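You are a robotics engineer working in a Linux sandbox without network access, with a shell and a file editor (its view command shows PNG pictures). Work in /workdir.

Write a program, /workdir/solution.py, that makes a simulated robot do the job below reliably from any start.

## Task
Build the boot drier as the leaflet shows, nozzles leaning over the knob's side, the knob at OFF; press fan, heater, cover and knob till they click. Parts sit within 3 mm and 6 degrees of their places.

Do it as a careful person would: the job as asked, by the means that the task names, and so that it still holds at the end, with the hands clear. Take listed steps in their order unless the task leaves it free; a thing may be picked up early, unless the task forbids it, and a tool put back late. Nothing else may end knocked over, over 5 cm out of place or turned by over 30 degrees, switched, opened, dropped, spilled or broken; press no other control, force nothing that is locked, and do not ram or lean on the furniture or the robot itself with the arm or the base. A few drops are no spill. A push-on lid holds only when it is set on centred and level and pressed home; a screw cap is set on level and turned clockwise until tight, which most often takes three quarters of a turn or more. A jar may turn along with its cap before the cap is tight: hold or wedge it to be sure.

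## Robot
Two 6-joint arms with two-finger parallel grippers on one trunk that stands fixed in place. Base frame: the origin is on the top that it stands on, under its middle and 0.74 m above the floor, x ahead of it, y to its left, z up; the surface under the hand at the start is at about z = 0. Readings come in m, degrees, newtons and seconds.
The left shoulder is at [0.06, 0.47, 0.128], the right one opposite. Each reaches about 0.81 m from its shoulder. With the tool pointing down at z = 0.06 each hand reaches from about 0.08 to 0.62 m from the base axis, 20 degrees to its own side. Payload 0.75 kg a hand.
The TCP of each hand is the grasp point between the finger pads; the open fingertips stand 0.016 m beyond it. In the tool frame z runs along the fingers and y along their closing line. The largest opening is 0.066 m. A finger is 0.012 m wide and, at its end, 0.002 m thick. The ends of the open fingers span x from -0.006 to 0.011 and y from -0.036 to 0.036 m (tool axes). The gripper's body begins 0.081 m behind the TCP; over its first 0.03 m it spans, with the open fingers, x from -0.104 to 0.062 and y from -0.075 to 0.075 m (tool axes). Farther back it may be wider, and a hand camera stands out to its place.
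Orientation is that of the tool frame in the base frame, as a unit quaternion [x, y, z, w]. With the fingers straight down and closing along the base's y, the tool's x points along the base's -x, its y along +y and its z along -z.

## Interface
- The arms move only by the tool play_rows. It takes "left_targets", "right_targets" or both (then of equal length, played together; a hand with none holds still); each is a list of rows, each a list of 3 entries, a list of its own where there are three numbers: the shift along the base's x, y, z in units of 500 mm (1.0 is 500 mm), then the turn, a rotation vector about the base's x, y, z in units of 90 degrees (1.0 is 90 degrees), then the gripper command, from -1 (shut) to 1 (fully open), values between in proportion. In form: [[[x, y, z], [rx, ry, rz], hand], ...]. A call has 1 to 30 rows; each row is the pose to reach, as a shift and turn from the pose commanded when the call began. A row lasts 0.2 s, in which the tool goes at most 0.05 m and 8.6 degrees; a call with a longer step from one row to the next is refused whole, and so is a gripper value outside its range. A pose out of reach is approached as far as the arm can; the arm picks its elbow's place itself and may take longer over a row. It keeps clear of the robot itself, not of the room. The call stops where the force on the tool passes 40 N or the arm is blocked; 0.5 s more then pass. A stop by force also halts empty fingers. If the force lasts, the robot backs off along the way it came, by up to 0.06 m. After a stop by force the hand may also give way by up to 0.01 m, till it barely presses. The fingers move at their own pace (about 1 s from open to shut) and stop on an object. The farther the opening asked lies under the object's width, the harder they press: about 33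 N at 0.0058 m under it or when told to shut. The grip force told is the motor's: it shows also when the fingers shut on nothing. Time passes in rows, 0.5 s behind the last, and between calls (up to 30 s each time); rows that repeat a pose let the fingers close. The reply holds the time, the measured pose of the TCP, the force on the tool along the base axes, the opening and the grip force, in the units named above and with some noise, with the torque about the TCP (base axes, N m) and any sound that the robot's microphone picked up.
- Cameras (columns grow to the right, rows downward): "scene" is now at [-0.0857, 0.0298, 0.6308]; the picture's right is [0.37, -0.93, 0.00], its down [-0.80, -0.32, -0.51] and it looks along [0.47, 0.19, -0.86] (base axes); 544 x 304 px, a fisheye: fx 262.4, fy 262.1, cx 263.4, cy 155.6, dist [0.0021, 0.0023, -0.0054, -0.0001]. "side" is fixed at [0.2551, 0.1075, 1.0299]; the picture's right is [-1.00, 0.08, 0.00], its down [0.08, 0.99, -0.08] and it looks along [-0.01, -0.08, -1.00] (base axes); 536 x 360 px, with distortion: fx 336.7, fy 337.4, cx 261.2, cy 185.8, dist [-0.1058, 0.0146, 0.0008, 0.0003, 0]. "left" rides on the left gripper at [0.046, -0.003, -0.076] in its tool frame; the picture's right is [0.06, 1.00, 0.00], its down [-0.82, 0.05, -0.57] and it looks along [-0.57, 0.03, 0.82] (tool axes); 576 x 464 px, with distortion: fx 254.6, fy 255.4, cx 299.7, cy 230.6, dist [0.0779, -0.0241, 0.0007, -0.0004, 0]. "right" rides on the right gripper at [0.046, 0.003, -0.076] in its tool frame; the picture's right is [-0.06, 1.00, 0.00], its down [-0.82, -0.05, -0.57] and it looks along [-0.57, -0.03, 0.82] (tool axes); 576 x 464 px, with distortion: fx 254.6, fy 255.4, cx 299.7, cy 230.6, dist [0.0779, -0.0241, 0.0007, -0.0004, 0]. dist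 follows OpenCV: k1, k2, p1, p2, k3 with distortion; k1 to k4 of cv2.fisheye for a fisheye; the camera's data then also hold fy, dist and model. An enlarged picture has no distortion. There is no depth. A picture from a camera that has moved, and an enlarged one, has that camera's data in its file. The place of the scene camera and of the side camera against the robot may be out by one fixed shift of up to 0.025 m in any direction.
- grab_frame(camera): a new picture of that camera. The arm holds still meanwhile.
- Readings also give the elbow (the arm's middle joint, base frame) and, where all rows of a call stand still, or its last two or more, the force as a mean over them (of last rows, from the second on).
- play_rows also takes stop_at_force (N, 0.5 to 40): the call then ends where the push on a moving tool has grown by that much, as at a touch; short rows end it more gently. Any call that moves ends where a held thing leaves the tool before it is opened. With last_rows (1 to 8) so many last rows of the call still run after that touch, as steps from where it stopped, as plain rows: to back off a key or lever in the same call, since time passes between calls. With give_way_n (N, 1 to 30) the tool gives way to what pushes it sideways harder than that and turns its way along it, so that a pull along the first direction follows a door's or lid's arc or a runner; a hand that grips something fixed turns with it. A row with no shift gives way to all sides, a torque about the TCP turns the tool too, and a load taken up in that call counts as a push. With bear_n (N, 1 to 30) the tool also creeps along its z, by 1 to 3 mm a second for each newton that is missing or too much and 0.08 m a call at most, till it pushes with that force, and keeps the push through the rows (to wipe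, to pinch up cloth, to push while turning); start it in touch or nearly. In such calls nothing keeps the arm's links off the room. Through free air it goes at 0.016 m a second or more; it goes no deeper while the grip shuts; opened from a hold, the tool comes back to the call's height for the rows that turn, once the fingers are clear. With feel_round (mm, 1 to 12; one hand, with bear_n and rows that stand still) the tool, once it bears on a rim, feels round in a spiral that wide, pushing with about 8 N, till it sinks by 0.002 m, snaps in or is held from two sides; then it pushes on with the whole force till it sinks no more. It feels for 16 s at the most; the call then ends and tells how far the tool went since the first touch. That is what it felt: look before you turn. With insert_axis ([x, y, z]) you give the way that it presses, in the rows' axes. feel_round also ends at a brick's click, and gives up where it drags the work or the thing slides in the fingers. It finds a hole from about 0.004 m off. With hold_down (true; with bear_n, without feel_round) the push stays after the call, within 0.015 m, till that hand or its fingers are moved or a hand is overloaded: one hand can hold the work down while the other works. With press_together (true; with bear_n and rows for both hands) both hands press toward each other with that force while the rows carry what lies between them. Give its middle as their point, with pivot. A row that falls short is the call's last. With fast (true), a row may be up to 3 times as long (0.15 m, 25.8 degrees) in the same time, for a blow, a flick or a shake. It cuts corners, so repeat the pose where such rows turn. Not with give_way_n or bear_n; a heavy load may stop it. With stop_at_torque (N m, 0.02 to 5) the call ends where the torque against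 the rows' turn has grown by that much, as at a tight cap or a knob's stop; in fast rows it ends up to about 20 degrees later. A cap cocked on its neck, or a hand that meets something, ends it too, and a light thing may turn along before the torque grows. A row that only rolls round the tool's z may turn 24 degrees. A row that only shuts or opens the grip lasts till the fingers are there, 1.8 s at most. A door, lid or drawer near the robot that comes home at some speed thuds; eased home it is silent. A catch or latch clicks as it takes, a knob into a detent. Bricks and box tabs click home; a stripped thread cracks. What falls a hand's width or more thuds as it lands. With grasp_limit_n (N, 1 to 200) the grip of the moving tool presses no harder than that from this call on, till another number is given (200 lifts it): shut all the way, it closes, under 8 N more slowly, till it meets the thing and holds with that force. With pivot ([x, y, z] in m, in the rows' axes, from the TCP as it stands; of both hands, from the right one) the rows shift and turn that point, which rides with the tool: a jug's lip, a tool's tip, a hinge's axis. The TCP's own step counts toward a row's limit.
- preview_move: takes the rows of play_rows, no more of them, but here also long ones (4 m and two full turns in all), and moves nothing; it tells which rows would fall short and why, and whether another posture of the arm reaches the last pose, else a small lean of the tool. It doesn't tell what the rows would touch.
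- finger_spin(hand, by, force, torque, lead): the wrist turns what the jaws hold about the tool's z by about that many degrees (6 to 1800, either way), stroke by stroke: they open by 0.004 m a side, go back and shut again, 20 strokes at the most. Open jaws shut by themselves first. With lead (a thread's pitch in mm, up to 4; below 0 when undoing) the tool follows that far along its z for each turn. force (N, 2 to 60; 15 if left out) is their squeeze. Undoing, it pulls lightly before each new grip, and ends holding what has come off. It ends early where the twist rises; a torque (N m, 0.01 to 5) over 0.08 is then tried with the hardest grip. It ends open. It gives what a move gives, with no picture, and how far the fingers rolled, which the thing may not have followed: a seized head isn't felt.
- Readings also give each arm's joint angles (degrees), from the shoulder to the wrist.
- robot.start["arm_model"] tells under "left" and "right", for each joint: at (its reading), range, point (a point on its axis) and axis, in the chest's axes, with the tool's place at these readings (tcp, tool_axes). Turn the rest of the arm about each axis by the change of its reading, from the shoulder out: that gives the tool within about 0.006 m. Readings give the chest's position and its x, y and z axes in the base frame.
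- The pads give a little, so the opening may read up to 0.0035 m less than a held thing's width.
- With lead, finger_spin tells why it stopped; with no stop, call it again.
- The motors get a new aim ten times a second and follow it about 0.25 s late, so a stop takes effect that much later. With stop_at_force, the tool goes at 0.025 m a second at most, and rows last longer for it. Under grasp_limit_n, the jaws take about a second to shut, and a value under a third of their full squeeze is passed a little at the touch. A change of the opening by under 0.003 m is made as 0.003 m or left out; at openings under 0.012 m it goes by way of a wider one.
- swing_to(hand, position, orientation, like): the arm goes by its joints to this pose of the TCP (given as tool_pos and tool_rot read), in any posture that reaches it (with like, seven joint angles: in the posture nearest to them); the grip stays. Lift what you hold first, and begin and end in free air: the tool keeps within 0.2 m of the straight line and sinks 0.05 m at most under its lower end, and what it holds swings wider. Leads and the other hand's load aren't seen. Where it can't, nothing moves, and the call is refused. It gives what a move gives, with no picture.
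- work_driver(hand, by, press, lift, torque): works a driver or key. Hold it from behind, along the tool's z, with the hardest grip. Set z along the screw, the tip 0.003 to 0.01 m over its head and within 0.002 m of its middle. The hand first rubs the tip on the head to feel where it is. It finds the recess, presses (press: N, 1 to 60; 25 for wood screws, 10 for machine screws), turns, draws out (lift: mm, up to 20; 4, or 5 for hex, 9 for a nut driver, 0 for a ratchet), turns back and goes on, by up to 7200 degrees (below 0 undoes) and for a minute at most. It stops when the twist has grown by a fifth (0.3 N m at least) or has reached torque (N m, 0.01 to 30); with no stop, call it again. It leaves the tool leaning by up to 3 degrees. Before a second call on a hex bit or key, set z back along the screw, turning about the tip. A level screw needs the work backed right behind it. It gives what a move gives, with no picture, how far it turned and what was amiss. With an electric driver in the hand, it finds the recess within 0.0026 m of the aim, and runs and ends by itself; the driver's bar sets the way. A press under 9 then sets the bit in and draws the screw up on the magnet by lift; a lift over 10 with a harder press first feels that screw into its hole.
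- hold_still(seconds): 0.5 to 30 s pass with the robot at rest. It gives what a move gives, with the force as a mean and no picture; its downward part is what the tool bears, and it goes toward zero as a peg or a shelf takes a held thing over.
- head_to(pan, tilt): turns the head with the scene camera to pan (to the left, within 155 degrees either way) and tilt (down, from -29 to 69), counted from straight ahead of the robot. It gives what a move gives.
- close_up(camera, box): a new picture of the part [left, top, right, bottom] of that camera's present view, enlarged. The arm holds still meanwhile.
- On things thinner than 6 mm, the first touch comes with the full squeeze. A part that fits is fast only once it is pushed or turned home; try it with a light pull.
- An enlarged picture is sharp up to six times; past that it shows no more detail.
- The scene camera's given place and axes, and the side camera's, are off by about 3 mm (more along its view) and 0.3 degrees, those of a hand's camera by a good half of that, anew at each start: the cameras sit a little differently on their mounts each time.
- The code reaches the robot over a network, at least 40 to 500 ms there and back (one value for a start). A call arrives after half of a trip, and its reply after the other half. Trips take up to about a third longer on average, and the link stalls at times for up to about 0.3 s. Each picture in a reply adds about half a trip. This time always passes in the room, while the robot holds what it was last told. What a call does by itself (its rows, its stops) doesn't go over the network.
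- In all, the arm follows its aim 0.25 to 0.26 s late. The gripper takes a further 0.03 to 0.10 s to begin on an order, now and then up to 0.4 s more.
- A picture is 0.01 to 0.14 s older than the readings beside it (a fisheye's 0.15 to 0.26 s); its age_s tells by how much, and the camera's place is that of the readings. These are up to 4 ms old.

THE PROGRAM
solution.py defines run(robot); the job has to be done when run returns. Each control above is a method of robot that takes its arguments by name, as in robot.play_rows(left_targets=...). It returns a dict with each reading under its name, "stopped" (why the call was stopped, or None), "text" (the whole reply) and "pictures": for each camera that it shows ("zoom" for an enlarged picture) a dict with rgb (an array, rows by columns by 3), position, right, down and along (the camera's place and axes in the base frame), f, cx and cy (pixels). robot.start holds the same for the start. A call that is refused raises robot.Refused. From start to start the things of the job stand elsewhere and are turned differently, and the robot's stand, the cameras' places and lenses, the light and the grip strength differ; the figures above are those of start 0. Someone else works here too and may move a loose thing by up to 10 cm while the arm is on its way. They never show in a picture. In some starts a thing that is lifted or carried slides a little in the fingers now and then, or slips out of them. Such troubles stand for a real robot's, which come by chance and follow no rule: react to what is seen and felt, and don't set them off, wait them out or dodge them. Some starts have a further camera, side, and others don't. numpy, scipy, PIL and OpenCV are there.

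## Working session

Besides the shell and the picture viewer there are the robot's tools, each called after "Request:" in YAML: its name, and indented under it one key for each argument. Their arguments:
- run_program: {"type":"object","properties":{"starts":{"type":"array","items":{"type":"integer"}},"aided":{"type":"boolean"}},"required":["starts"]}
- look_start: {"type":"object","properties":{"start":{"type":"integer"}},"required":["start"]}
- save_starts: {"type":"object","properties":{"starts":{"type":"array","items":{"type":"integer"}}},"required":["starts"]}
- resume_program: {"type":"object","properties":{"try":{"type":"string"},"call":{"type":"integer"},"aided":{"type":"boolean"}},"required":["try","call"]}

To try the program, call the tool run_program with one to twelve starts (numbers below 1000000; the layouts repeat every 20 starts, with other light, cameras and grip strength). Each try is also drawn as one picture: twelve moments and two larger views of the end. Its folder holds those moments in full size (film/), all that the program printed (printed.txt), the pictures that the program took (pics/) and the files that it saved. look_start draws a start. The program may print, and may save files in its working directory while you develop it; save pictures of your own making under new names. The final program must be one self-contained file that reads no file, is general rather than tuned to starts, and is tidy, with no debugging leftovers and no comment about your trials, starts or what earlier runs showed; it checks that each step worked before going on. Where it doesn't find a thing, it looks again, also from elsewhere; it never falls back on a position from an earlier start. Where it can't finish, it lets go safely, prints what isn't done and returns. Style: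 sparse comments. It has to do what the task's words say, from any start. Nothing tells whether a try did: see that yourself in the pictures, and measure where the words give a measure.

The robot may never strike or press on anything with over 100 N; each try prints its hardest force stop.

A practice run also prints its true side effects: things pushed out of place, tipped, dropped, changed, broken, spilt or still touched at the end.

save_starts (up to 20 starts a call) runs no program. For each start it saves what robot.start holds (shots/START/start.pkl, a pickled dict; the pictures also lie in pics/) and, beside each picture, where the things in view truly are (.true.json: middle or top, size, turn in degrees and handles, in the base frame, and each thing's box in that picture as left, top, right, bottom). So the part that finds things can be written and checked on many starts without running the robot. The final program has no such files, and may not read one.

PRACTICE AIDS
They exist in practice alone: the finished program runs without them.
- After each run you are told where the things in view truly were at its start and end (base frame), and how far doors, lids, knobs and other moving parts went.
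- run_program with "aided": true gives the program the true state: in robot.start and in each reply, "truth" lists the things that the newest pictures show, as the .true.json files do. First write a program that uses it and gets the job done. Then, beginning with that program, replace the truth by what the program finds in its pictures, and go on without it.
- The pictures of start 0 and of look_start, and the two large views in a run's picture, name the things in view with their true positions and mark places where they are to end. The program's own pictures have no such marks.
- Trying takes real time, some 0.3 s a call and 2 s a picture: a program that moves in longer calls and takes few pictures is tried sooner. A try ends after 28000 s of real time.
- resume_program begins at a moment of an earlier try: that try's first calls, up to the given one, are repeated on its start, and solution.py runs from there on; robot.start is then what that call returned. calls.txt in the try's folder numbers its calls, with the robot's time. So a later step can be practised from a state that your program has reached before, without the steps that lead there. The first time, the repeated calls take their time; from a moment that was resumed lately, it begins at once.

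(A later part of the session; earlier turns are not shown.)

Request:
run_program:
  starts: [1,2,4,7,8,9,10,11]

```text
start 1: the program ran to its end; ended at 1355 s after 722 calls; force stops 0; side effects: none; picture: runs/016_start1/film.png
truly, at the start (base frame, m): drier case middle [0.32, 0.025, 0.034], turned -90.0 degrees; air filter middle [0.41, 0.19, 0.024], turned -90.0 degrees; air tube middle [0.447, -0.257, 0.061], turned 94.0 degrees; toe nozzle middle [0.371, 0.307, 0.04], turned 78.0 degrees; air tube middle [0.208, -0.04, 0.061], turned -78.0 degrees; toe nozzle middle [0.296, -0.273, 0.04], turned 74.0 degrees; fan wheel middle [0.318, 0.195, 0.021], turned 149.0 degrees; heater block middle [0.269, 0.298, 0.015], turned -180.0 degrees; drier cover middle [0.34, -0.165, 0.022], turned 0.0 degrees; timer knob middle [0.195, 0.311, 0.013], turned -142.0 degrees; drier kit board middle [0.34, 0.025, 0.008], turned -90.0 degrees; drier leaflet middle [0.603, 0.022, 0.133], turned -92.0 degrees
truly, at the end (base frame, m): drier case middle [0.323, 0.027, 0.034], turned -88.0 degrees; air filter middle [0.345, 0.1, 0.036], turned 92.0 degrees; air tube middle [0.349, -0.032, 0.12], turned 92.0 degrees; toe nozzle middle [0.335, 0.087, 0.189], turned -86.0 degrees; air tube middle [0.346, 0.088, 0.12], turned -87.0 degrees; toe nozzle middle [0.339, -0.032, 0.189], turned -88.0 degrees; fan wheel middle [0.347, 0.036, 0.039], turned 62.0 degrees; heater block middle [0.349, -0.034, 0.035], turned -88.0 degrees; drier cover middle [0.347, 0.028, 0.071], turned -88.0 degrees; timer knob middle [0.194, 0.311, 0.013], turned -142.0 degrees
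Trouble: missed the knob
Trouble: missed the knob
Trouble: no way to hold the knob
Trouble: no way to hold the knob
Trouble: no way to hold the knob
Trouble: no way to hold the knob
Trouble: no way to hold the knob
Trouble: no way to hold the knob
Trouble: no way to hold the knob
Trouble: no way to hold the knob
Trouble: no way to hold the knob
Trouble: no way to hold the knob
Not done: tube, tube, nozzle, knob
fil fan hea? + hea cov tub tub noz noz calls 722 pics 326 sim 1352 real 2400

start 2: the program ran to its end; ended at 999 s after 544 calls; force stops 0; side effects: none; picture: runs/016_start2/film.png
truly, at the start (base frame, m): drier case middle [0.287, 0.061, 0.034], turned 171.0 degrees; air filter middle [0.41, 0.19, 0.024], turned -90.0 degrees; air tube middle [0.438, -0.265, 0.061], turned -80.0 degrees; toe nozzle middle [0.428, 0.335, 0.04], turned -108.0 degrees; air tube middle [0.341, -0.256, 0.061], turned -46.0 degrees; toe nozzle middle [0.194, -0.275, 0.039], turned 167.0 degrees; fan wheel middle [0.255, 0.212, 0.021], turned 28.0 degrees; heater block middle [0.423, 0.252, 0.015], turned 175.0 degrees; drier cover middle [0.34, -0.165, 0.022], turned 0.0 degrees; timer knob middle [0.23, 0.332, 0.015], turned 45.0 degrees; drier kit board middle [0.34, 0.025, 0.008], turned -90.0 degrees; drier leaflet middle [0.6, 0.069, 0.133], turned -92.0 degrees
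truly, at the end (base frame, m): drier case middle [0.287, 0.061, 0.034], turned 171.0 degrees; air filter middle [0.354, 0.025, 0.036], turned -9.0 degrees; air tube middle [0.224, 0.046, 0.12], turned -9.0 degrees; toe nozzle middle [0.344, 0.038, 0.189], turned 170.0 degrees; air tube middle [0.343, 0.028, 0.12], turned -9.0 degrees; toe nozzle middle [0.225, 0.056, 0.189], turned 171.0 degrees; fan wheel middle [0.291, 0.036, 0.039], turned -70.0 degrees; heater block middle [0.222, 0.047, 0.035], turned -9.0 degrees; drier cover middle [0.283, 0.037, 0.071], turned -9.0 degrees; timer knob middle [0.235, 0.116, 0.049], turned 170.0 degrees
Trouble: the cover isn't where it was
The boot drier is built.
fil fan hea cov tub tub noz noz kno calls 544 pics 213 sim 990 real 1372

start 4: the program ran to its end; ended at 1018 s after 614 calls; force stops 0; side effects: none; picture: runs/016_start4/film.png
truly, at the start (base frame, m): drier case middle [0.267, 0.033, 0.032], turned -1.0 degrees; air filter middle [0.41, 0.24, 0.024], turned -90.0 degrees; air tube middle [0.43, -0.23, 0.061], turned -90.0 degrees; toe nozzle middle [0.352, 0.351, 0.04], turned -99.0 degrees; air tube middle [0.324, -0.217, 0.061], turned 70.0 degrees; toe nozzle middle [0.26, -0.23, 0.04], turned -90.0 degrees; fan wheel middle [0.262, 0.299, 0.021], turned -141.0 degrees; heater block middle [0.41, 0.3, 0.023], turned -90.0 degrees; drier cover middle [0.34, -0.115, 0.022], turned 0.0 degrees; timer knob middle [0.248, 0.185, 0.015], turned 61.0 degrees; drier kit board middle [0.34, 0.075, 0.008], turned -90.0 degrees; drier leaflet middle [0.596, 0.07, 0.133], turned -91.0 degrees
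truly, at the end (base frame, m): drier case middle [0.268, 0.032, 0.032], turned -1.0 degrees; air filter middle [0.196, 0.059, 0.033], turned 179.0 degrees; air tube middle [0.327, 0.056, 0.12], turned 0.0 degrees; toe nozzle middle [0.326, 0.045, 0.189], turned 2.0 degrees; air tube middle [0.207, 0.058, 0.118], turned 178.0 degrees; toe nozzle middle [0.206, 0.048, 0.187], turned -2.0 degrees; fan wheel middle [0.26, 0.057, 0.037], turned 59.0 degrees; heater block middle [0.33, 0.056, 0.035], turned 178.0 degrees; drier cover middle [0.267, 0.057, 0.07], turned 179.0 degrees; timer knob middle [0.326, -0.014, 0.049], turned -1.0 degrees
The boot drier is built.
fil fan hea cov tub tub noz noz kno calls 614 pics 233 sim 1014 real 1521

start 7: the program ran to its end; ended at 899 s after 555 calls; force stops 0; side effects: none; picture: runs/016_start7/film.png
truly, at the start (base frame, m): drier case middle [0.269, 0.081, 0.032], turned -170.0 degrees; air filter middle [0.41, 0.19, 0.024], turned -90.0 degrees; air tube middle [0.357, -0.256, 0.061], turned 117.0 degrees; toe nozzle middle [0.366, 0.32, 0.04], turned 25.0 degrees; air tube middle [0.137, -0.157, 0.018], turned -10.0 degrees; toe nozzle middle [0.26, -0.28, 0.04], turned -90.0 degrees; fan wheel middle [0.285, 0.22, 0.021], turned -90.0 degrees; heater block middle [0.41, 0.25, 0.023], turned -90.0 degrees; drier cover middle [0.355, -0.105, 0.022], turned 175.0 degrees; timer knob middle [0.211, 0.22, 0.015], turned 79.0 degrees; drier kit board middle [0.34, 0.025, 0.008], turned -90.0 degrees; drier leaflet middle [0.617, -0.048, 0.133], turned -89.0 degrees
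truly, at the end (base frame, m): drier case middle [0.268, 0.079, 0.032], turned -170.0 degrees; air filter middle [0.343, 0.067, 0.036], turned -170.0 degrees; air tube middle [0.331, 0.064, 0.12], turned -170.0 degrees; toe nozzle middle [0.328, 0.074, 0.189], turned -170.0 degrees; air tube middle [0.212, 0.044, 0.118], turned 10.0 degrees; toe nozzle middle [0.209, 0.054, 0.187], turned -170.0 degrees; fan wheel middle [0.28, 0.056, 0.038], turned 129.0 degrees; heater block middle [0.211, 0.044, 0.033], turned -170.0 degrees; drier cover middle [0.272, 0.055, 0.07], turned -170.0 degrees; timer knob middle [0.201, 0.114, 0.047], turned -169.0 degrees
The boot drier is built.
fil fan hea cov tub tub noz noz kno calls 555 pics 203 sim 894 real 1203

start 8: the program ran to its end; ended at 1139 s after 677 calls; force stops 0; side effects: none; picture: runs/016_start8/film.png
truly, at the start (base frame, m): drier case middle [0.253, 0.03, 0.032], turned 4.0 degrees; air filter middle [0.41, 0.19, 0.024], turned -90.0 degrees; air tube middle [0.395, -0.256, 0.061], turned 90.0 degrees; toe nozzle middle [0.441, 0.318, 0.04], turned -35.0 degrees; air tube middle [0.339, -0.282, 0.061], turned 57.0 degrees; toe nozzle middle [0.212, -0.253, 0.04], turned -80.0 degrees; fan wheel middle [0.193, 0.318, 0.019], turned 118.0 degrees; heater block middle [0.282, 0.226, 0.015], turned -176.0 degrees; drier cover middle [0.34, -0.165, 0.022], turned 0.0 degrees; timer knob middle [0.329, 0.317, 0.015], turned 95.0 degrees; drier kit board middle [0.34, 0.025, 0.008], turned -90.0 degrees; drier leaflet middle [0.611, 0.071, 0.133], turned -86.0 degrees
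truly, at the end (base frame, m): drier case middle [0.253, 0.03, 0.032], turned 3.0 degrees; air filter middle [0.179, 0.051, 0.033], turned -177.0 degrees; air tube middle [0.31, 0.058, 0.12], turned -176.0 degrees; toe nozzle middle [0.309, 0.048, 0.189], turned 3.0 degrees; air tube middle [0.191, 0.051, 0.118], turned -176.0 degrees; toe nozzle middle [0.19, 0.04, 0.187], turned 4.0 degrees; fan wheel middle [0.244, 0.054, 0.037], turned -26.0 degrees; heater block middle [0.313, 0.058, 0.035], turned 3.0 degrees; drier cover middle [0.251, 0.055, 0.07], turned 3.0 degrees; timer knob middle [0.315, -0.012, 0.049], turned 4.0 degrees
Trouble: out of reach
Trouble: the knob isn't where it was
The boot drier is built.
fil fan hea cov tub tub noz noz kno calls 677 pics 260 sim 1136 real 1610

start 9: the program ran to its end; ended at 1061 s after 613 calls; force stops 0; side effects: none; picture: runs/016_start9/film.png
truly, at the start (base frame, m): drier case middle [0.32, 0.025, 0.034], turned -90.0 degrees; air filter middle [0.41, 0.19, 0.024], turned -90.0 degrees; air tube middle [0.387, -0.274, 0.061], turned -109.0 degrees; toe nozzle middle [0.44, 0.31, 0.04], turned -63.0 degrees; air tube middle [0.324, -0.278, 0.061], turned -55.0 degrees; toe nozzle middle [0.194, -0.283, 0.038], turned 9.0 degrees; fan wheel middle [0.334, 0.262, 0.021], turned 172.0 degrees; heater block middle [0.198, 0.131, 0.014], turned -180.0 degrees; drier cover middle [0.34, -0.165, 0.022], turned 0.0 degrees; timer knob middle [0.304, 0.328, 0.015], turned 0.0 degrees; drier kit board middle [0.34, 0.025, 0.008], turned -90.0 degrees; drier leaflet middle [0.595, 0.113, 0.133], turned -90.0 degrees
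truly, at the end (base frame, m): drier case middle [0.32, 0.025, 0.034], turned -90.0 degrees; air filter middle [0.345, 0.097, 0.036], turned 90.0 degrees; air tube middle [0.344, 0.085, 0.12], turned 90.0 degrees; toe nozzle middle [0.334, 0.086, 0.189], turned -90.0 degrees; air tube middle [0.344, -0.036, 0.12], turned 90.0 degrees; toe nozzle middle [0.333, -0.036, 0.189], turned -90.0 degrees; fan wheel middle [0.345, 0.033, 0.039], turned -150.0 degrees; heater block middle [0.345, -0.037, 0.035], turned -90.0 degrees; drier cover middle [0.345, 0.025, 0.071], turned -90.0 degrees; timer knob middle [0.275, -0.035, 0.049], turned -91.0 degrees
The boot drier is built.
fil fan hea cov tub tub noz noz kno calls 613 pics 225 sim 1056 real 1726

start 10: the program ran to its end; ended at 2655 s after 1934 calls; force stops 0; side effects: none; picture: runs/016_start10/film.png
truly, at the start (base frame, m): drier case middle [0.32, 0.025, 0.034], turned -90.0 degrees; air filter middle [0.41, 0.19, 0.024], turned -90.0 degrees; air tube middle [0.254, -0.285, 0.061], turned 5.0 degrees; toe nozzle middle [0.339, 0.326, 0.04], turned 27.0 degrees; air tube middle [0.132, -0.203, 0.014], turned -69.0 degrees; toe nozzle middle [0.164, -0.016, 0.018], turned -60.0 degrees; fan wheel middle [0.314, 0.249, 0.021], turned -179.0 degrees; heater block middle [0.41, 0.25, 0.023], turned -90.0 degrees; drier cover middle [0.34, -0.165, 0.022], turned 0.0 degrees; timer knob middle [0.223, 0.286, 0.015], turned 27.0 degrees; drier kit board middle [0.34, 0.025, 0.008], turned -90.0 degrees; drier leaflet middle [0.618, 0.048, 0.133], turned -90.0 degrees
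truly, at the end (base frame, m): drier case middle [0.32, 0.025, 0.034], turned -90.0 degrees; air filter middle [0.344, 0.097, 0.036], turned 90.0 degrees; air tube middle [0.345, 0.085, 0.12], turned -89.0 degrees; toe nozzle middle [0.409, 0.322, 0.04], turned -19.0 degrees; air tube middle [0.344, -0.035, 0.12], turned -90.0 degrees; toe nozzle middle [0.164, -0.016, 0.018], turned -60.0 degrees; fan wheel middle [0.345, 0.033, 0.039], turned -60.0 degrees; heater block middle [0.345, -0.037, 0.035], turned -90.0 degrees; drier cover middle [0.345, 0.025, 0.071], turned -90.0 degrees; timer knob middle [0.223, 0.286, 0.015], turned 27.0 degrees
Trouble: the nozzle won't go in
Trouble: the nozzle won't go in
Trouble: the nozzle won't go in
Trouble: the nozzle won't go in
Trouble: the nozzle won't go in
Trouble: the nozzle won't go in
Trouble: the nozzle won't go in
Trouble: the nozzle won't go in
Trouble: the nozzle won't go in
Trouble: the nozzle won't go in
Trouble: the nozzle won't go in
Trouble: the nozzle won't go in
Not done: tube, nozzle, nozzle, knob
fil fan hea cov tub tub calls 1934 pics 849 sim 2655 real 3799

start 11: the program ran to its end; ended at 675 s after 317 calls; force stops 0; side effects: none; picture: runs/016_start11/film.png
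truly, at the start (base frame, m): drier case middle [0.22, 0.038, 0.034], turned -59.0 degrees; air filter middle [0.41, 0.19, 0.024], turned -90.0 degrees; air tube middle [0.43, -0.28, 0.061], turned -90.0 degrees; toe nozzle middle [0.394, 0.317, 0.04], turned -123.0 degrees; air tube middle [0.365, -0.242, 0.061], turned 11.0 degrees; toe nozzle middle [0.26, -0.28, 0.04], turned -90.0 degrees; fan wheel middle [0.201, 0.245, 0.02], turned -38.0 degrees; heater block middle [0.395, 0.253, 0.015], turned -179.0 degrees; drier cover middle [0.34, -0.165, 0.022], turned 0.0 degrees; timer knob middle [0.294, 0.285, 0.015], turned 17.0 degrees; drier kit board middle [0.34, 0.025, 0.008], turned -90.0 degrees; drier leaflet middle [0.609, -0.058, 0.133], turned -92.0 degrees
truly, at the end (base frame, m): drier case middle [0.22, 0.038, 0.034], turned -59.0 degrees; air filter middle [0.204, 0.113, 0.035], turned -59.0 degrees; air tube middle [0.43, -0.28, 0.061], turned -90.0 degrees; toe nozzle middle [0.395, 0.317, 0.04], turned -123.0 degrees; air tube middle [0.365, -0.242, 0.061], turned 11.0 degrees; toe nozzle middle [0.26, -0.28, 0.04], turned -90.0 degrees; fan wheel middle [0.237, 0.058, 0.04], turned 31.0 degrees; heater block middle [0.395, 0.253, 0.015], turned -179.0 degrees; drier cover middle [0.34, -0.165, 0.022], turned 0.0 degrees; timer knob middle [0.294, 0.285, 0.015], turned 17.0 degrees
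Trouble: no way to hold the heater
Trouble: no way to hold the heater
Trouble: no way to hold the heater
Trouble: no way to hold the heater
Trouble: no way to hold the heater
Trouble: no way to hold the heater
Trouble: no way to hold the heater
Trouble: no way to hold the heater
Trouble: no way to hold the heater
Trouble: no way to hold the heater
Trouble: no way to hold the heater
Trouble: no way to hold the heater
Not done: heater, cover, tube, tube, nozzle, nozzle, knob
fil fan calls 317 pics 190 sim 671 real 2081
```

```bash
cd /workdir && grep -n -E "PICK|SET |INSERT|TROUBLE|SEATED|END|PRESS|SURVEY|JUMP|TEXT" runs/016_start1/log.txt | cut -c1-150 | head -90
```

```text
14:19 16 SURVEY []
76:37 87 PICK left filter 8 lean 0 [407.1 188.5  23.6] tilt 0
95:51 111 INSERT filter lean 1
149:91 164    obs v37 filter True 0.46 357 [-0.2 -0.4  0.8 -0.1 -2.3 -0.2] JUMP from 0.34
161:95 172 SEATED filter snap False done True [-0.2  0.3  0.3  1.2 -0.4  0.2]
162:95 172 PICK left fan 16 lean 0 [316.  192.6  20.5] tilt 0
181:108 198 INSERT fan lean 0
222:137 236 TEXT play_rows [] None snap
239:144 245 SEATED fan snap True done True [-0.  -0.   0.  -0.4  0.   0.3]
240:144 245 PICK left heater 56 lean 40 [266.8 295.3  15.3] tilt 90
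260:160 282 SET heater [140.  80.   0.]
276:176 322 PICK right heater 18 lean 0 [139.7  79.6  16.9] tilt 0
295:192 351 INSERT heater lean 0
312:202 371    obs v74 heater True 0.44 270 [-23.2  -1.2   3.3  -0.2  22.9  -4.8] JUMP from 0.33
316:202 371 INSERT heater lean 23
320:205 376    obs v77 heater True 0.45 189 [ 24.8   2.    5.1  -0.9 -22.8   4.1] JUMP from 0.15
324:205 376 INSERT heater lean 1
357:225 405    obs v84 heater True 0.53 154 [-19.8  -1.4  -3.9  -0.9  24.5  -4.1] JUMP from 0.43
378:234 424 SEATED heater snap False done False [-0.1  0.2  1.  -0.1  0.4  0.1]
379:234 424 PRESS
404:253 446 TEXT play_rows [] None snap
414:257 450 SEATED heater snap True done True [-0.2 -0.3  0.9 -0.7  1.1  0.6]
415:257 450 PICK right cover 12 lean 10 [ 338.9 -167.    22.1] tilt 0
436:272 476 INSERT cover lean 10
476:299 515 TEXT play_rows [] None snap
494:306 523 SEATED cover snap True done True [-0.   0.1  0.1 -0.4 -0.  -0. ]
496:308 532 PICK left tube 28 lean 15 [206.7 -41.7  60.9] tilt 0
516:323 557 INSERT tube lean 15
582:352 596 SEATED tube snap False done True [-0.4 -0.2  0.3  0.2 -0.   0. ]
584:353 604 PICK right tube 28 lean 15 [ 446.1 -259.2   60.9] tilt 0
603:368 629 INSERT tube lean 15
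680:403 680 SEATED tube snap False done True [-0.1  0.   0.4  0.  -0.  -0.1]
682:404 690 PICK left nozzle 43 lean 0 [369.8 305.7  40.3] tilt 0
698:417 711 INSERT nozzle lean 0
706:421 722    obs v156 tube True 0.55 274 [ 0.2  2.  -0.7  0.7 -0.1  4.4] JUMP from 0.48
787:459 780 SEATED nozzle snap False done True [ 0.4  0.3  0.  -0.1 -0.6 -2.2]
789:461 793 PICK right nozzle 43 lean 15 [ 294.1 -274.6   40.3] tilt 0
806:475 816 INSERT nozzle lean 15
884:513 877 SEATED nozzle snap False done True [ 0.   0.1  0.2 -0.4 -0.1  0.3]
886:515 894 PICK left knob 30 lean 35 [193.6 309.8  13.9] tilt 15
904:532 936 TROUBLE ('missed the knob',)
914:551 950 SURVEY []
915:551 950 PICK left knob 30 lean 35 [193.7 309.9  13.8] tilt 16
933:568 1013 TROUBLE ('missed the knob',)
940:585 1029    obs v216 tube True 0.70 104 [ 2.3 -1.8 -0.1 -0.3 -0.6 -5.6] JUMP from 0.48
942:587 1029    obs v218 nozzle True 0.62 389 [-1.2  1.3  0.1  0.4  0.3  5.4] JUMP from 0.31
943:587 1029 SURVEY []
944:587 1029 TROUBLE ('no way to hold the knob',)
952:602 1067 SURVEY []
953:602 1067 TROUBLE ('no way to hold the knob',)
961:617 1102 SURVEY []
962:617 1102 TROUBLE ('no way to hold the knob',)
970:632 1138 SURVEY []
971:632 1138 TROUBLE ('no way to hold the knob',)
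979:647 1174 SURVEY []
980:647 1174 TROUBLE ('no way to hold the knob',)
988:662 1210 SURVEY []
989:662 1210 TROUBLE ('no way to hold the knob',)
997:677 1245 SURVEY []
998:677 1245 TROUBLE ('no way to hold the knob',)
1006:692 1281 SURVEY []
1007:692 1281 TROUBLE ('no way to hold the knob',)
1015:707 1317 SURVEY []
1016:707 1317 TROUBLE ('no way to hold the knob',)
1024:722 1352 SURVEY []
1025:722 1352 TROUBLE ('no way to hold the knob',)
1026:722 1352 END filter [-0.1  0.2  0.1  0.8 -0.7  0.3]
1027:722 1352 END fan [-0.1 -0.   0.  -0.4 -0.   0.3]
1028:722 1352 END heater [-0.1 -0.2  0.6 -0.4  0.8  0.5]
1029:722 1352 END cover [ 0.   0.3  0.3 -0.2  0.2 -0.1]
1030:722 1352 END tube [-1.3  0.4  1.4  1.   0.4  5.2]
1031:722 1352 END tube [ 2.   3.2  0.9  2.1 -0.5 -5.5]
1032:722 1352 END nozzle [ 0.5  0.3  0.1 -0.2 -0.3 -2.5]
1033:722 1352 END nozzle [-1.4 -0.6  0.9 -1.4  0.5  5.8]
```

View /workdir/runs/016_start1/film.png

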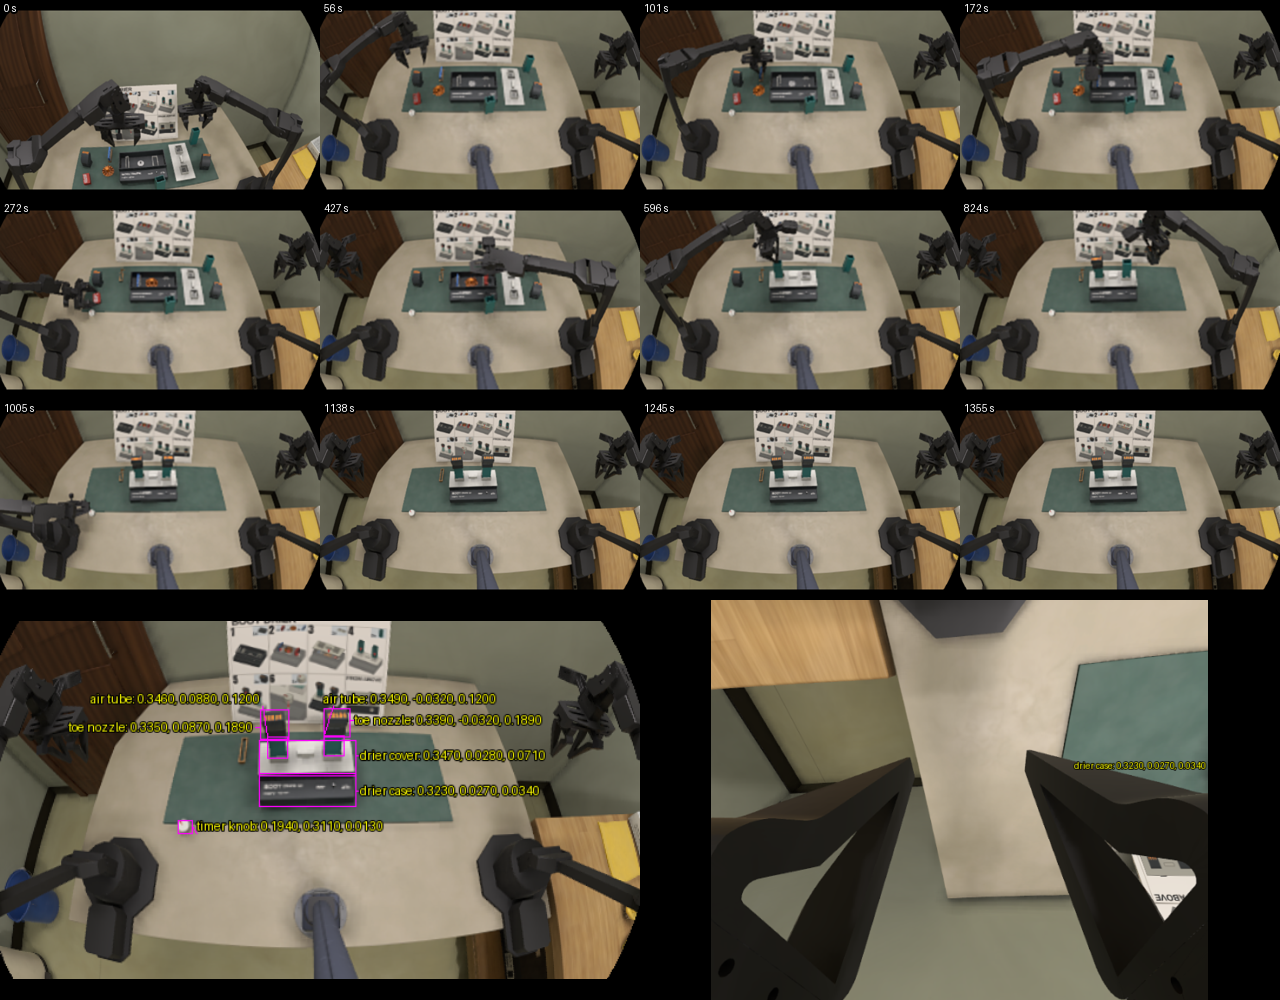

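```bash
cd /workdir && sed -n '886,944p' runs/016_start1/log.txt | cut -c1-170; sed -n '305,325p;345,378p' runs/016_start1/log.txt | cut -c1-150
```

```text
515 894 PICK left knob 30 lean 35 [193.6 309.8  13.9] tilt 15
516 896   grip 46 -> 45.8 [-1.  -0.1 -1.7]
518 905   swing l 1 [-81.  -31.4 158.4  46.   48.8  85.9] err [ 1.7  0.5 -1.5 -1.1  1.8 -2.5]
519 905    obs v189 board+ True 0.61 229 [ 0.8  0.8 -3.2  0.8 -0.5 -0.1] 
519 905    obs v189 knob True 0.65 188 [ 0.6  0.2 -0.6  0.6 -0.4 -1.5] 
520 906   glide l [ -5.   -2.5 -32.8   2.3  -1.3  -6.9] err [ 8.9  7.1 29.1 -2.2  1.4 10.4] F [-0.9  1.6  1.8] 
521 908   glide l [ -8.9  -7.1 -29.1   2.2  -1.4 -10.4] err [ 9.4  8.8 31.2 -2.2  1.9 11.3] F [ 0.1 -0.8  2.7] 
522 911   glide l [ -9.4  -8.8 -31.2   2.2  -1.9 -11.3] err [ 7.5 11.6 30.4 -1.7  1.8 11.6] F [-0.3 -2.3  2.2] 
523 911    obs v190 knob True 0.61 190 [ 0.4  0.3 -0.1  0.4 -0.4 -0. ] 
524 914   glide l [ -7.4 -12.5 -45.5   2.   -2.2 -11.7] err [ 9.2 17.9 44.  -2.1  2.7 15.8] F [-0.1 -0.6  2.1] 
525 918   glide l [ -9.2 -17.9 -44.    2.1  -2.7 -15.8] err [ 8.8 18.9 43.4 -1.6  2.6 15.5] F [0.  0.8 0.9] 
526 920   glide l [ -8.8 -18.9 -43.4   1.6  -2.6 -15.5] err [ 7.7 20.7 43.1 -1.4  3.  16.1] F [-0.2  0.7  2.3] 
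527 920    obs v191 knob True 0.60 141 [ 0.3  0.1 -0.4  0.3 -0.3  0. ] 
528 924   glide l [ -7.9 -21.6 -46.2   1.7  -3.3 -16.2] err [ 8.7 25.1 46.4 -1.   3.1 17.8] F [-0.4 -0.3  2.6] 
529 928   glide l [ -8.7 -25.1 -46.4   1.   -3.1 -17.8] err [ 7.8 26.9 45.2 -0.7  3.2 17.5] F [0.1 0.1 1.1] 
530 932   glide l [ -7.8 -26.9 -45.2   0.7  -3.2 -17.5] err [ 7.8 28.4 45.5 -0.7  3.4 18.1] F [ 0.  -0.8  1.6] 
531 934   grip 0 -> 0.0 [0.1 0.8 0.6]
532 936   grip 46 -> 45.5 [-0.6 -0.5  1.2]
532 936 TROUBLE ('missed the knob',)
533 939   glide l [ 0.  0. 45.  0.  0.  0.] err [12.1 26.1 43.6  0.4  2.  18.3] F [ 0.2  1.2 -0.5] 
536 948   swing l 1 [ -1.  -35.  112.9   1.  103.5  -0.6] err [-1.   1.4  1.   1.  -1.  -0.6]
542 950    obs v194 case+ True 0.53 276 [-0.4 -0.2  0.1  0.   0.  -0.1] 
543 950    obs v195 knob True 0.60 176 [ 3.6  4.1 -8.5 -0.2  0.2 -0.1] 
547 950    obs v199 cover True 0.55 425 [ 0.5  0.  -0.1  0.  -0.   0. ] 
548 950    obs v200 tube True 0.67 74 [-0.  -0.4  0.1 -0.1 -0.   0.1] 
549 950    obs v201 tube True 0.48 95 [-0.4  0.1  0.5 -0.1 -0.  -0. ] 
550 950    obs v202 nozzle True 0.58 396 [ 0.3 -0.  -0.1 -0.  -0.  -0. ] 
551 950    obs v203 nozzle True 0.62 388 [ 0.5  0.1 -0.2  0.2 -1.   0. ] 
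551 950 SURVEY []
551 950 PICK left knob 30 lean 35 [193.7 309.9  13.8] tilt 16
552 966   grip 46 -> 45.5 [-0.3 -1.2  0.9]
554 976   swing l 1 [-79.  -30.8 158.3  46.1  49.2  84.3] err [ 3.9  1.1 -2.  -1.5  2.2 -5.4]
555 976    obs v204 board+ True 0.64 224 [ 0.2  0.3 -2.9  0.8 -0.6 -0.3] 
555 976    obs v204 knob True 0.66 187 [ 0.6  0.1 -0.6  0.2 -0.3 -0.1] 
556 977   glide l [-11.3  -7.9 -32.6   3.1  -1.7 -10.8] err [18.9 14.  24.3 -4.3  2.  17.2] F [ 0.1 -0.6  2.4] 
557 981   glide l [-18.9 -14.  -24.3   4.3  -2.  -17.2] err [19.6 18.8 24.1 -4.1  2.3 18.5] F [ 0.4 -0.8  1.3] 
558 984   glide l [-19.6 -18.8 -24.1   4.1  -2.3 -18.5] err [19.6 22.1 23.5 -3.7  2.4 20.2] F [ 0.5 -0.5  1.2] 
559 984    obs v205 knob True 0.58 147 [ 0.5 -0.5 -0.5  0.2 -0.4  0.2] 
560 987   glide l [-19.8 -23.3 -38.7   3.9  -2.8 -20. ] err [23.1 29.6 28.7 -4.1  3.  24. ] F [-0.2 -0.6  2.2] 
561 991   glide l [-23.1 -29.6 -28.7   4.1  -3.  -24. ] err [24.  34.5 28.4 -3.6  3.4 25.9] F [-0.6 -2.4  0.1] 
562 996   glide l [-24.  -34.5 -28.4   3.6  -3.4 -25.9] err [24.1 39.4 26.8 -3.1  3.4 27. ] F [ 1.6 -1.4  1.5] 
563 996    obs v206 knob True 0.44 64 [ 0.6  0.   0.5 -0.   0.   0.1] 
564 1000   glide l [-23.6 -40.5 -29.5   3.1  -3.3 -26.9] err [25.3 46.5 28.1 -3.   3.9 29.9] F [ 1.9 -1.6  1.1] 
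565 1005   glide l [-25.3 -46.5 -28.1   3.   -3.9 -29.9] err [25.1 50.8 26.9 -2.6  3.9 31.2] F [ 0.6 -2.   0. ] 
566 1009   glide l [-25.1 -50.8 -26.9   2.6  -3.9 -31.2] err [27.3 57.5 27.1 -2.1  4.2 33.6] F [ 0.4 -3.2 -0.5] 
567 1011   grip 0 -> 0.0 [ 0.3 -2.8  0. ]
568 1013   grip 46 -> 46.2 [0.4 1.1 0.1]
568 1013 TROUBLE ('missed the knob',)
569 1017   glide l [ 0.  0. 45.  0.  0.  0.] err [35.9 50.4 26.6 -1.7  2.  34.1] F [ 0.5  0.  -1.1] 
572 1027   swing l 1 [ -2.2 -34.8 114.3   2.3 102.2  -1.4] err [-2.2  1.6  2.3  2.3 -2.3 -1.4]
578 1029    obs v209 case+ True 0.51 279 [ 0.1  0.1 -0.1  0.   0.  -0. ] 
579 1029    obs v210 knob True 0.60 175 [ 3.6  3.9 -8.4 -0.1  0.1 -0.1] 
583 1029    obs v214 cover True 0.59 426 [ 0.2 -0.  -0.2  0.   0.  -0. ] 
584 1029    obs v215 tube True 0.67 74 [-0.1 -0.3  0.2 -0.1 -0.1  0.1] 
585 1029    obs v216 tube True 0.70 104 [ 2.3 -1.8 -0.1 -0.3 -0.6 -5.6] JUMP from 0.48
586 1029    obs v217 nozzle True 0.58 395 [ 0.1 -0.  -0.   0.  -0.  -0.1] 
587 1029    obs v218 nozzle True 0.62 389 [-1.2  1.3  0.1  0.4  0.3  5.4] JUMP from 0.31
587 1029 SURVEY []
587 1029 TROUBLE ('no way to hold the knob',)
199 368    obs v73 heater True 0.47 191 [-0.1  0.   0.   0.  -0.2 -0.1] 
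199 368    obs v72 heater True 0.33 116 [-0.  -0.5 -1.4  0.  -0.2 -0. ] 
199 368    obs v72 case True 0.49 670 [-0.2 -0.   0.1 -0.  -0.  -0. ] 
199 368    obs v73 case True 0.48 596 [-0.5 -0.   0.2 -0.   0.1  0.1] 
199 368  sight [-0.2 -2.  21.9  0.3  0.2 -0. ]
200 371   glide r [ 2.2 -0.1 -5.4 -0.2  0.3  0. ] err [-0.2 -0.6  1.7  0.2 -0.3 -0.1] F [ 1.4  1.1 -1.2] 
202 371    obs v75 heater True 0.47 190 [ 0.1 -0.  -0.  -0.  -0.1  0. ] 
202 371    obs v74 heater True 0.44 270 [-23.2  -1.2   3.3  -0.2  22.9  -4.8] JUMP from 0.33
202 371    obs v74 case True 0.46 653 [-0.1  0.   0.1 -0.  -0.  -0. ] 
202 371    obs v75 case True 0.43 475 [-0.2 -0.4 -0.2 -0.   0.1  0. ] 
202 371  sight [  1.3 -25.1  23.7 -23.1   0.1  -4.9]
202 371 INSERT heater lean 23
203 376   swing r 2 [ 63.1  27.1  77.2 -20.5  63.5  64.6] err [-0.1  0.2 -0.   0.2 -0.2  0.2]
205 376    obs v76 case+ True 0.42 447 [-0.2 -0.   0.2 -0.  -0.  -0. ] 
205 376    obs v77 board+ True 0.56 711 [ 0.6 -0.3  0.2 -0.  -0.2  0. ] 
205 376    obs v77 heater True 0.45 189 [ 24.8   2.    5.1  -0.9 -22.8   4.1] JUMP from 0.15
205 376    obs v76 case True 0.47 600 [-0.2  0.   0.1 -0.  -0.   0. ] 
205 376    obs v77 case True 0.57 656 [ 0.2 -0.   0.1  0.  -0.  -0. ] 
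205 376  sight [-2.4 23.9 60.7 22.5 -0.8  4.1]
205 376 INSERT heater lean 1
206 382   swing r 2 [56.5 32.9 64.4  1.3 79.7 55. ] err [-0.  -0.   0.1 -0.1  0.1 -0.1]
214 392  bear 11
215 396   glide r [ 0.1 -0.2 -2.5 -0.1  0.2  0.1] err [-0.3 -0.  -0.9 -0.1  0.1 -0.2] F [-1.5 -0.8  0. ] push 0
216 397   glide r [ 0.3  0.  -2.5  0.1 -0.1  0.2] err [-0.2 -0.  -0.1  0.   0.  -0.1] F [0.  0.7 1. ] push 0
217 398   glide r [ 0.   0.  -2.5 -0.  -0.   0.1] err [-0.1 -0.2  0.6  0.   0.   0.2] F [0.  0.4 1.6] push 0
218 399   glide r [ 0.   0.  -2.5 -0.  -0.  -0.2] err [ 0.4  0.  -0.2  0.  -0.1  0.2] F [0.2 0.9 1.7] push 0
219 400   glide r [ 0.   0.  -2.5 -0.   0.1 -0.2] err [ 0.3  0.4 -0.2  0.  -0.1  0.2] F [1.  0.1 0.7] push 0
220 402   glide r [ 0.   0.  -2.5 -0.   0.1 -0.2] err [ 0.1  0.2  1.1  0.  -0.1  0.1] F [-0.3 -2.3  6.6] push 0
221 403   glide r [ 0.   0.  -2.5 -0.   0.1 -0.1] err [ 0.2 -0.   2.4  0.  -0.1  0.1] F [-0.2 -2.8  8.3] push 0
222 404   glide r [ 0.   0.  -1.  -0.   0.1 -0.1] err [ 0.1  0.1  0.9  0.  -0.1 -0. ] F [ 1.6  0.2 14. ] push 9
225 405    obs v84 case+ True 0.45 455 [-0.1 -0.   0.1 -0.  -0.  -0. ] 
225 405    obs v85 board+ True 0.43 486 [-0.2 -0.1  0.1 -0.1 -0.   0.1] 
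225 405    obs v85 heater True 0.48 172 [ 0.1  0.  -0.  -0.  -0.1  0.1] 
225 405    obs v84 heater True 0.53 154 [-19.8  -1.4  -3.9  -0.9  24.5  -4.1] JUMP from 0.43
225 405    obs v84 case True 0.49 597 [-0.1  0.   0.1  0.  -0.  -0. ] 
225 405    obs v85 case True 0.35 595 [-0.2 -0.8  0.3 -0.   0.   0. ] 
225 405  sight [  0.7 -24.    0.4 -27.5  -0.6  -4.2]
225 405  bear 21.912000000000003
226 412   glide r [  4.7   1.5  -2.5   0.6 -27.5   4.2] err [-6.8  1.8  5.   0.8  0.3 -0.3] F [-4.1 -1.6  2.2] push 0
227 414   glide r [ 5.4 -1.4 -1.  -0.8 -0.3  0.3] err [-5.5  1.6  0.5  0.3  0.5 -0.3] F [-5.2 -4.5  5.1] push 5
230 415    obs v86 case+ True 0.37 425 [ 1.6  2.3  1.  -0.1  0.2  1.3] 
230 415    obs v87 board+ True 0.33 330 [1.2 1.6 1.  0.1 0.  0.8] 
230 415    obs v87 heater True 0.36 99 [-0.5  0.2  6.4 -2.  -7.1  2.1] 
230 415    obs v86 case False 0.26 423 [ 0.4  0.5  0.4 -0.   0.1 -0.4] 
230 415    obs v87 case True 0.37 371 [ 0.8  1.9  0.1  0.  -0.1 -0.1] 
230 415  sight [  1.1 -11.   -0.    6.3  -1.7   0.9]
231 419   grip 27 -> 27.1 [1.2 2.2 0.1]
232 424   glide r [ 0.  0. 58.  0.  0.  0.] err [-0.1  1.3 -0.   0.1  0.1  0.2] F [0.3 3.  0. ] 
234 424    obs v88 case+ True 0.41 506 [ 1.8  2.2  0.7 -0.1  0.1  1.2] 
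234 424    obs v89 board+ True 0.44 855 [ 1.8 -0.7 -0.5 -0.6 -0.2  0.5] 
234 424    obs v88 case False 0.27 471 [ 0.4  0.5  0.4  0.   0.1 -0.4] 
234 424    obs v89 case True 0.54 747 [ 0.8  0.3 -0.1  0.   0.1  0.4] 
234 424  sight 
234 424    obs v89 heater True 0.60 117 [0.2 0.1 1.3 0.3 0.1 0.1] 
234 424 SEATED heater snap False done False [-0.1  0.2  1.  -0.1  0.4  0.1]
```

```bash
cd /workdir && grep -n -E "PICK|SET |INSERT|TROUBLE|SEATED|END|PRESS|SURVEY|JUMP|TEXT" runs/016_start10/log.txt | cut -c1-150 | sed -n '1,48p'
```

```text
14:19 16 SURVEY []
73:37 93 PICK left filter 8 lean 0 [413.1 189.4  23.5] tilt 0
91:50 116 INSERT filter lean 1
155:93 184 SEATED filter snap False done True [-0.3  0.3  0.6  1.2 -0.4 -0.1]
156:93 184 PICK left fan 16 lean 0 [319.3 248.8  20.4] tilt 0
174:107 214 INSERT fan lean 0
215:136 258 TEXT play_rows [] None snap
232:143 267 SEATED fan snap True done True [-0.  -0.   0.  -0.2 -0.  -0.3]
233:143 267 PICK left heater 18 lean 10 [416.1 249.2  22.7] tilt 0
250:156 294 INSERT heater lean 12
303:193 346 TEXT play_rows [] None snap
319:200 357 SEATED heater snap True done True [-0.2  0.3  1.2 -0.9 -0.4  0.2]
321:202 368 PICK right cover 12 lean 10 [ 342.9 -165.1   22.3] tilt 0
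341:217 398 INSERT cover lean 10
393:250 447 TEXT play_rows [] None snap
411:257 456 SEATED cover snap True done True [ 0.1  0.1  0.3 -0.3  0.1  0. ]
412:257 456 PICK right tube 28 lean 31 [ 253.8 -284.7   60.9] tilt 1
430:271 483 INSERT tube lean 30
492:302 530 SEATED tube snap False done True [ 0.1 -0.   0.2  0.1  0.1  0.2]
493:302 530 PICK right tube 36 lean 45 [ 132.3 -202.6   14.1] tilt 90
509:316 562 INSERT tube lean 45
567:348 610 SEATED tube snap False done True [-0.  -0.1  0.1  0.   0.  -0.3]
569:350 621 PICK left nozzle 43 lean 15 [344.1 324.8  39.9] tilt 0
588:363 644 INSERT nozzle lean 15
612:373 663    obs v134 tube True 0.69 95 [ 1.3  2.  -1.  -0.1  2.2  6.7] JUMP from 0.39
794:459 770 TROUBLE ("the nozzle won't go in",)
801:476 790    obs v185 tube True 0.62 407 [-1.3 -2.2  1.1 -0.3 -1.8 -6.6] JUMP from 0.38
803:477 790 SURVEY []
804:477 790 SET nozzle [423.3 329.1   6. ]
820:490 821 PICK left nozzle 43 lean 15 [419.7 319.5  40.1] tilt 0
839:505 844 INSERT nozzle lean 15
847:509 854    obs v195 tube True 0.62 141 [ 3.   2.1 -4.7  0.1 -0.2  6.8] JUMP from 0.53
1028:595 965 TROUBLE ("the nozzle won't go in",)
1037:613 985 SURVEY []
1038:613 985 SET nozzle [423.3 329.1   6. ]
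1055:627 1016 PICK left nozzle 43 lean 15 [418.7 320.3  40. ] tilt 0
1072:640 1034 INSERT nozzle lean 15
1242:720 1127 TROUBLE ("the nozzle won't go in",)
1251:738 1146 SURVEY []
1252:738 1146 SET nozzle [423.3 329.1   6. ]
1268:751 1175 PICK left nozzle 43 lean 15 [419.4 318.8  40. ] tilt 0
1285:764 1194 INSERT nozzle lean 14
1463:848 1288 TROUBLE ("the nozzle won't go in",)
1470:865 1307    obs v362 tube True 0.62 409 [-2.7 -2.3  5.1 -0.4 -0.8 -6.4] JUMP from 0.41
1472:866 1307 SURVEY []
1473:866 1307 SET nozzle [423.3 329.1   6. ]
1488:878 1334 PICK left nozzle 43 lean 15 [417.9 319.4  40.1] tilt 0
1505:891 1352 INSERT nozzle lean 15
```

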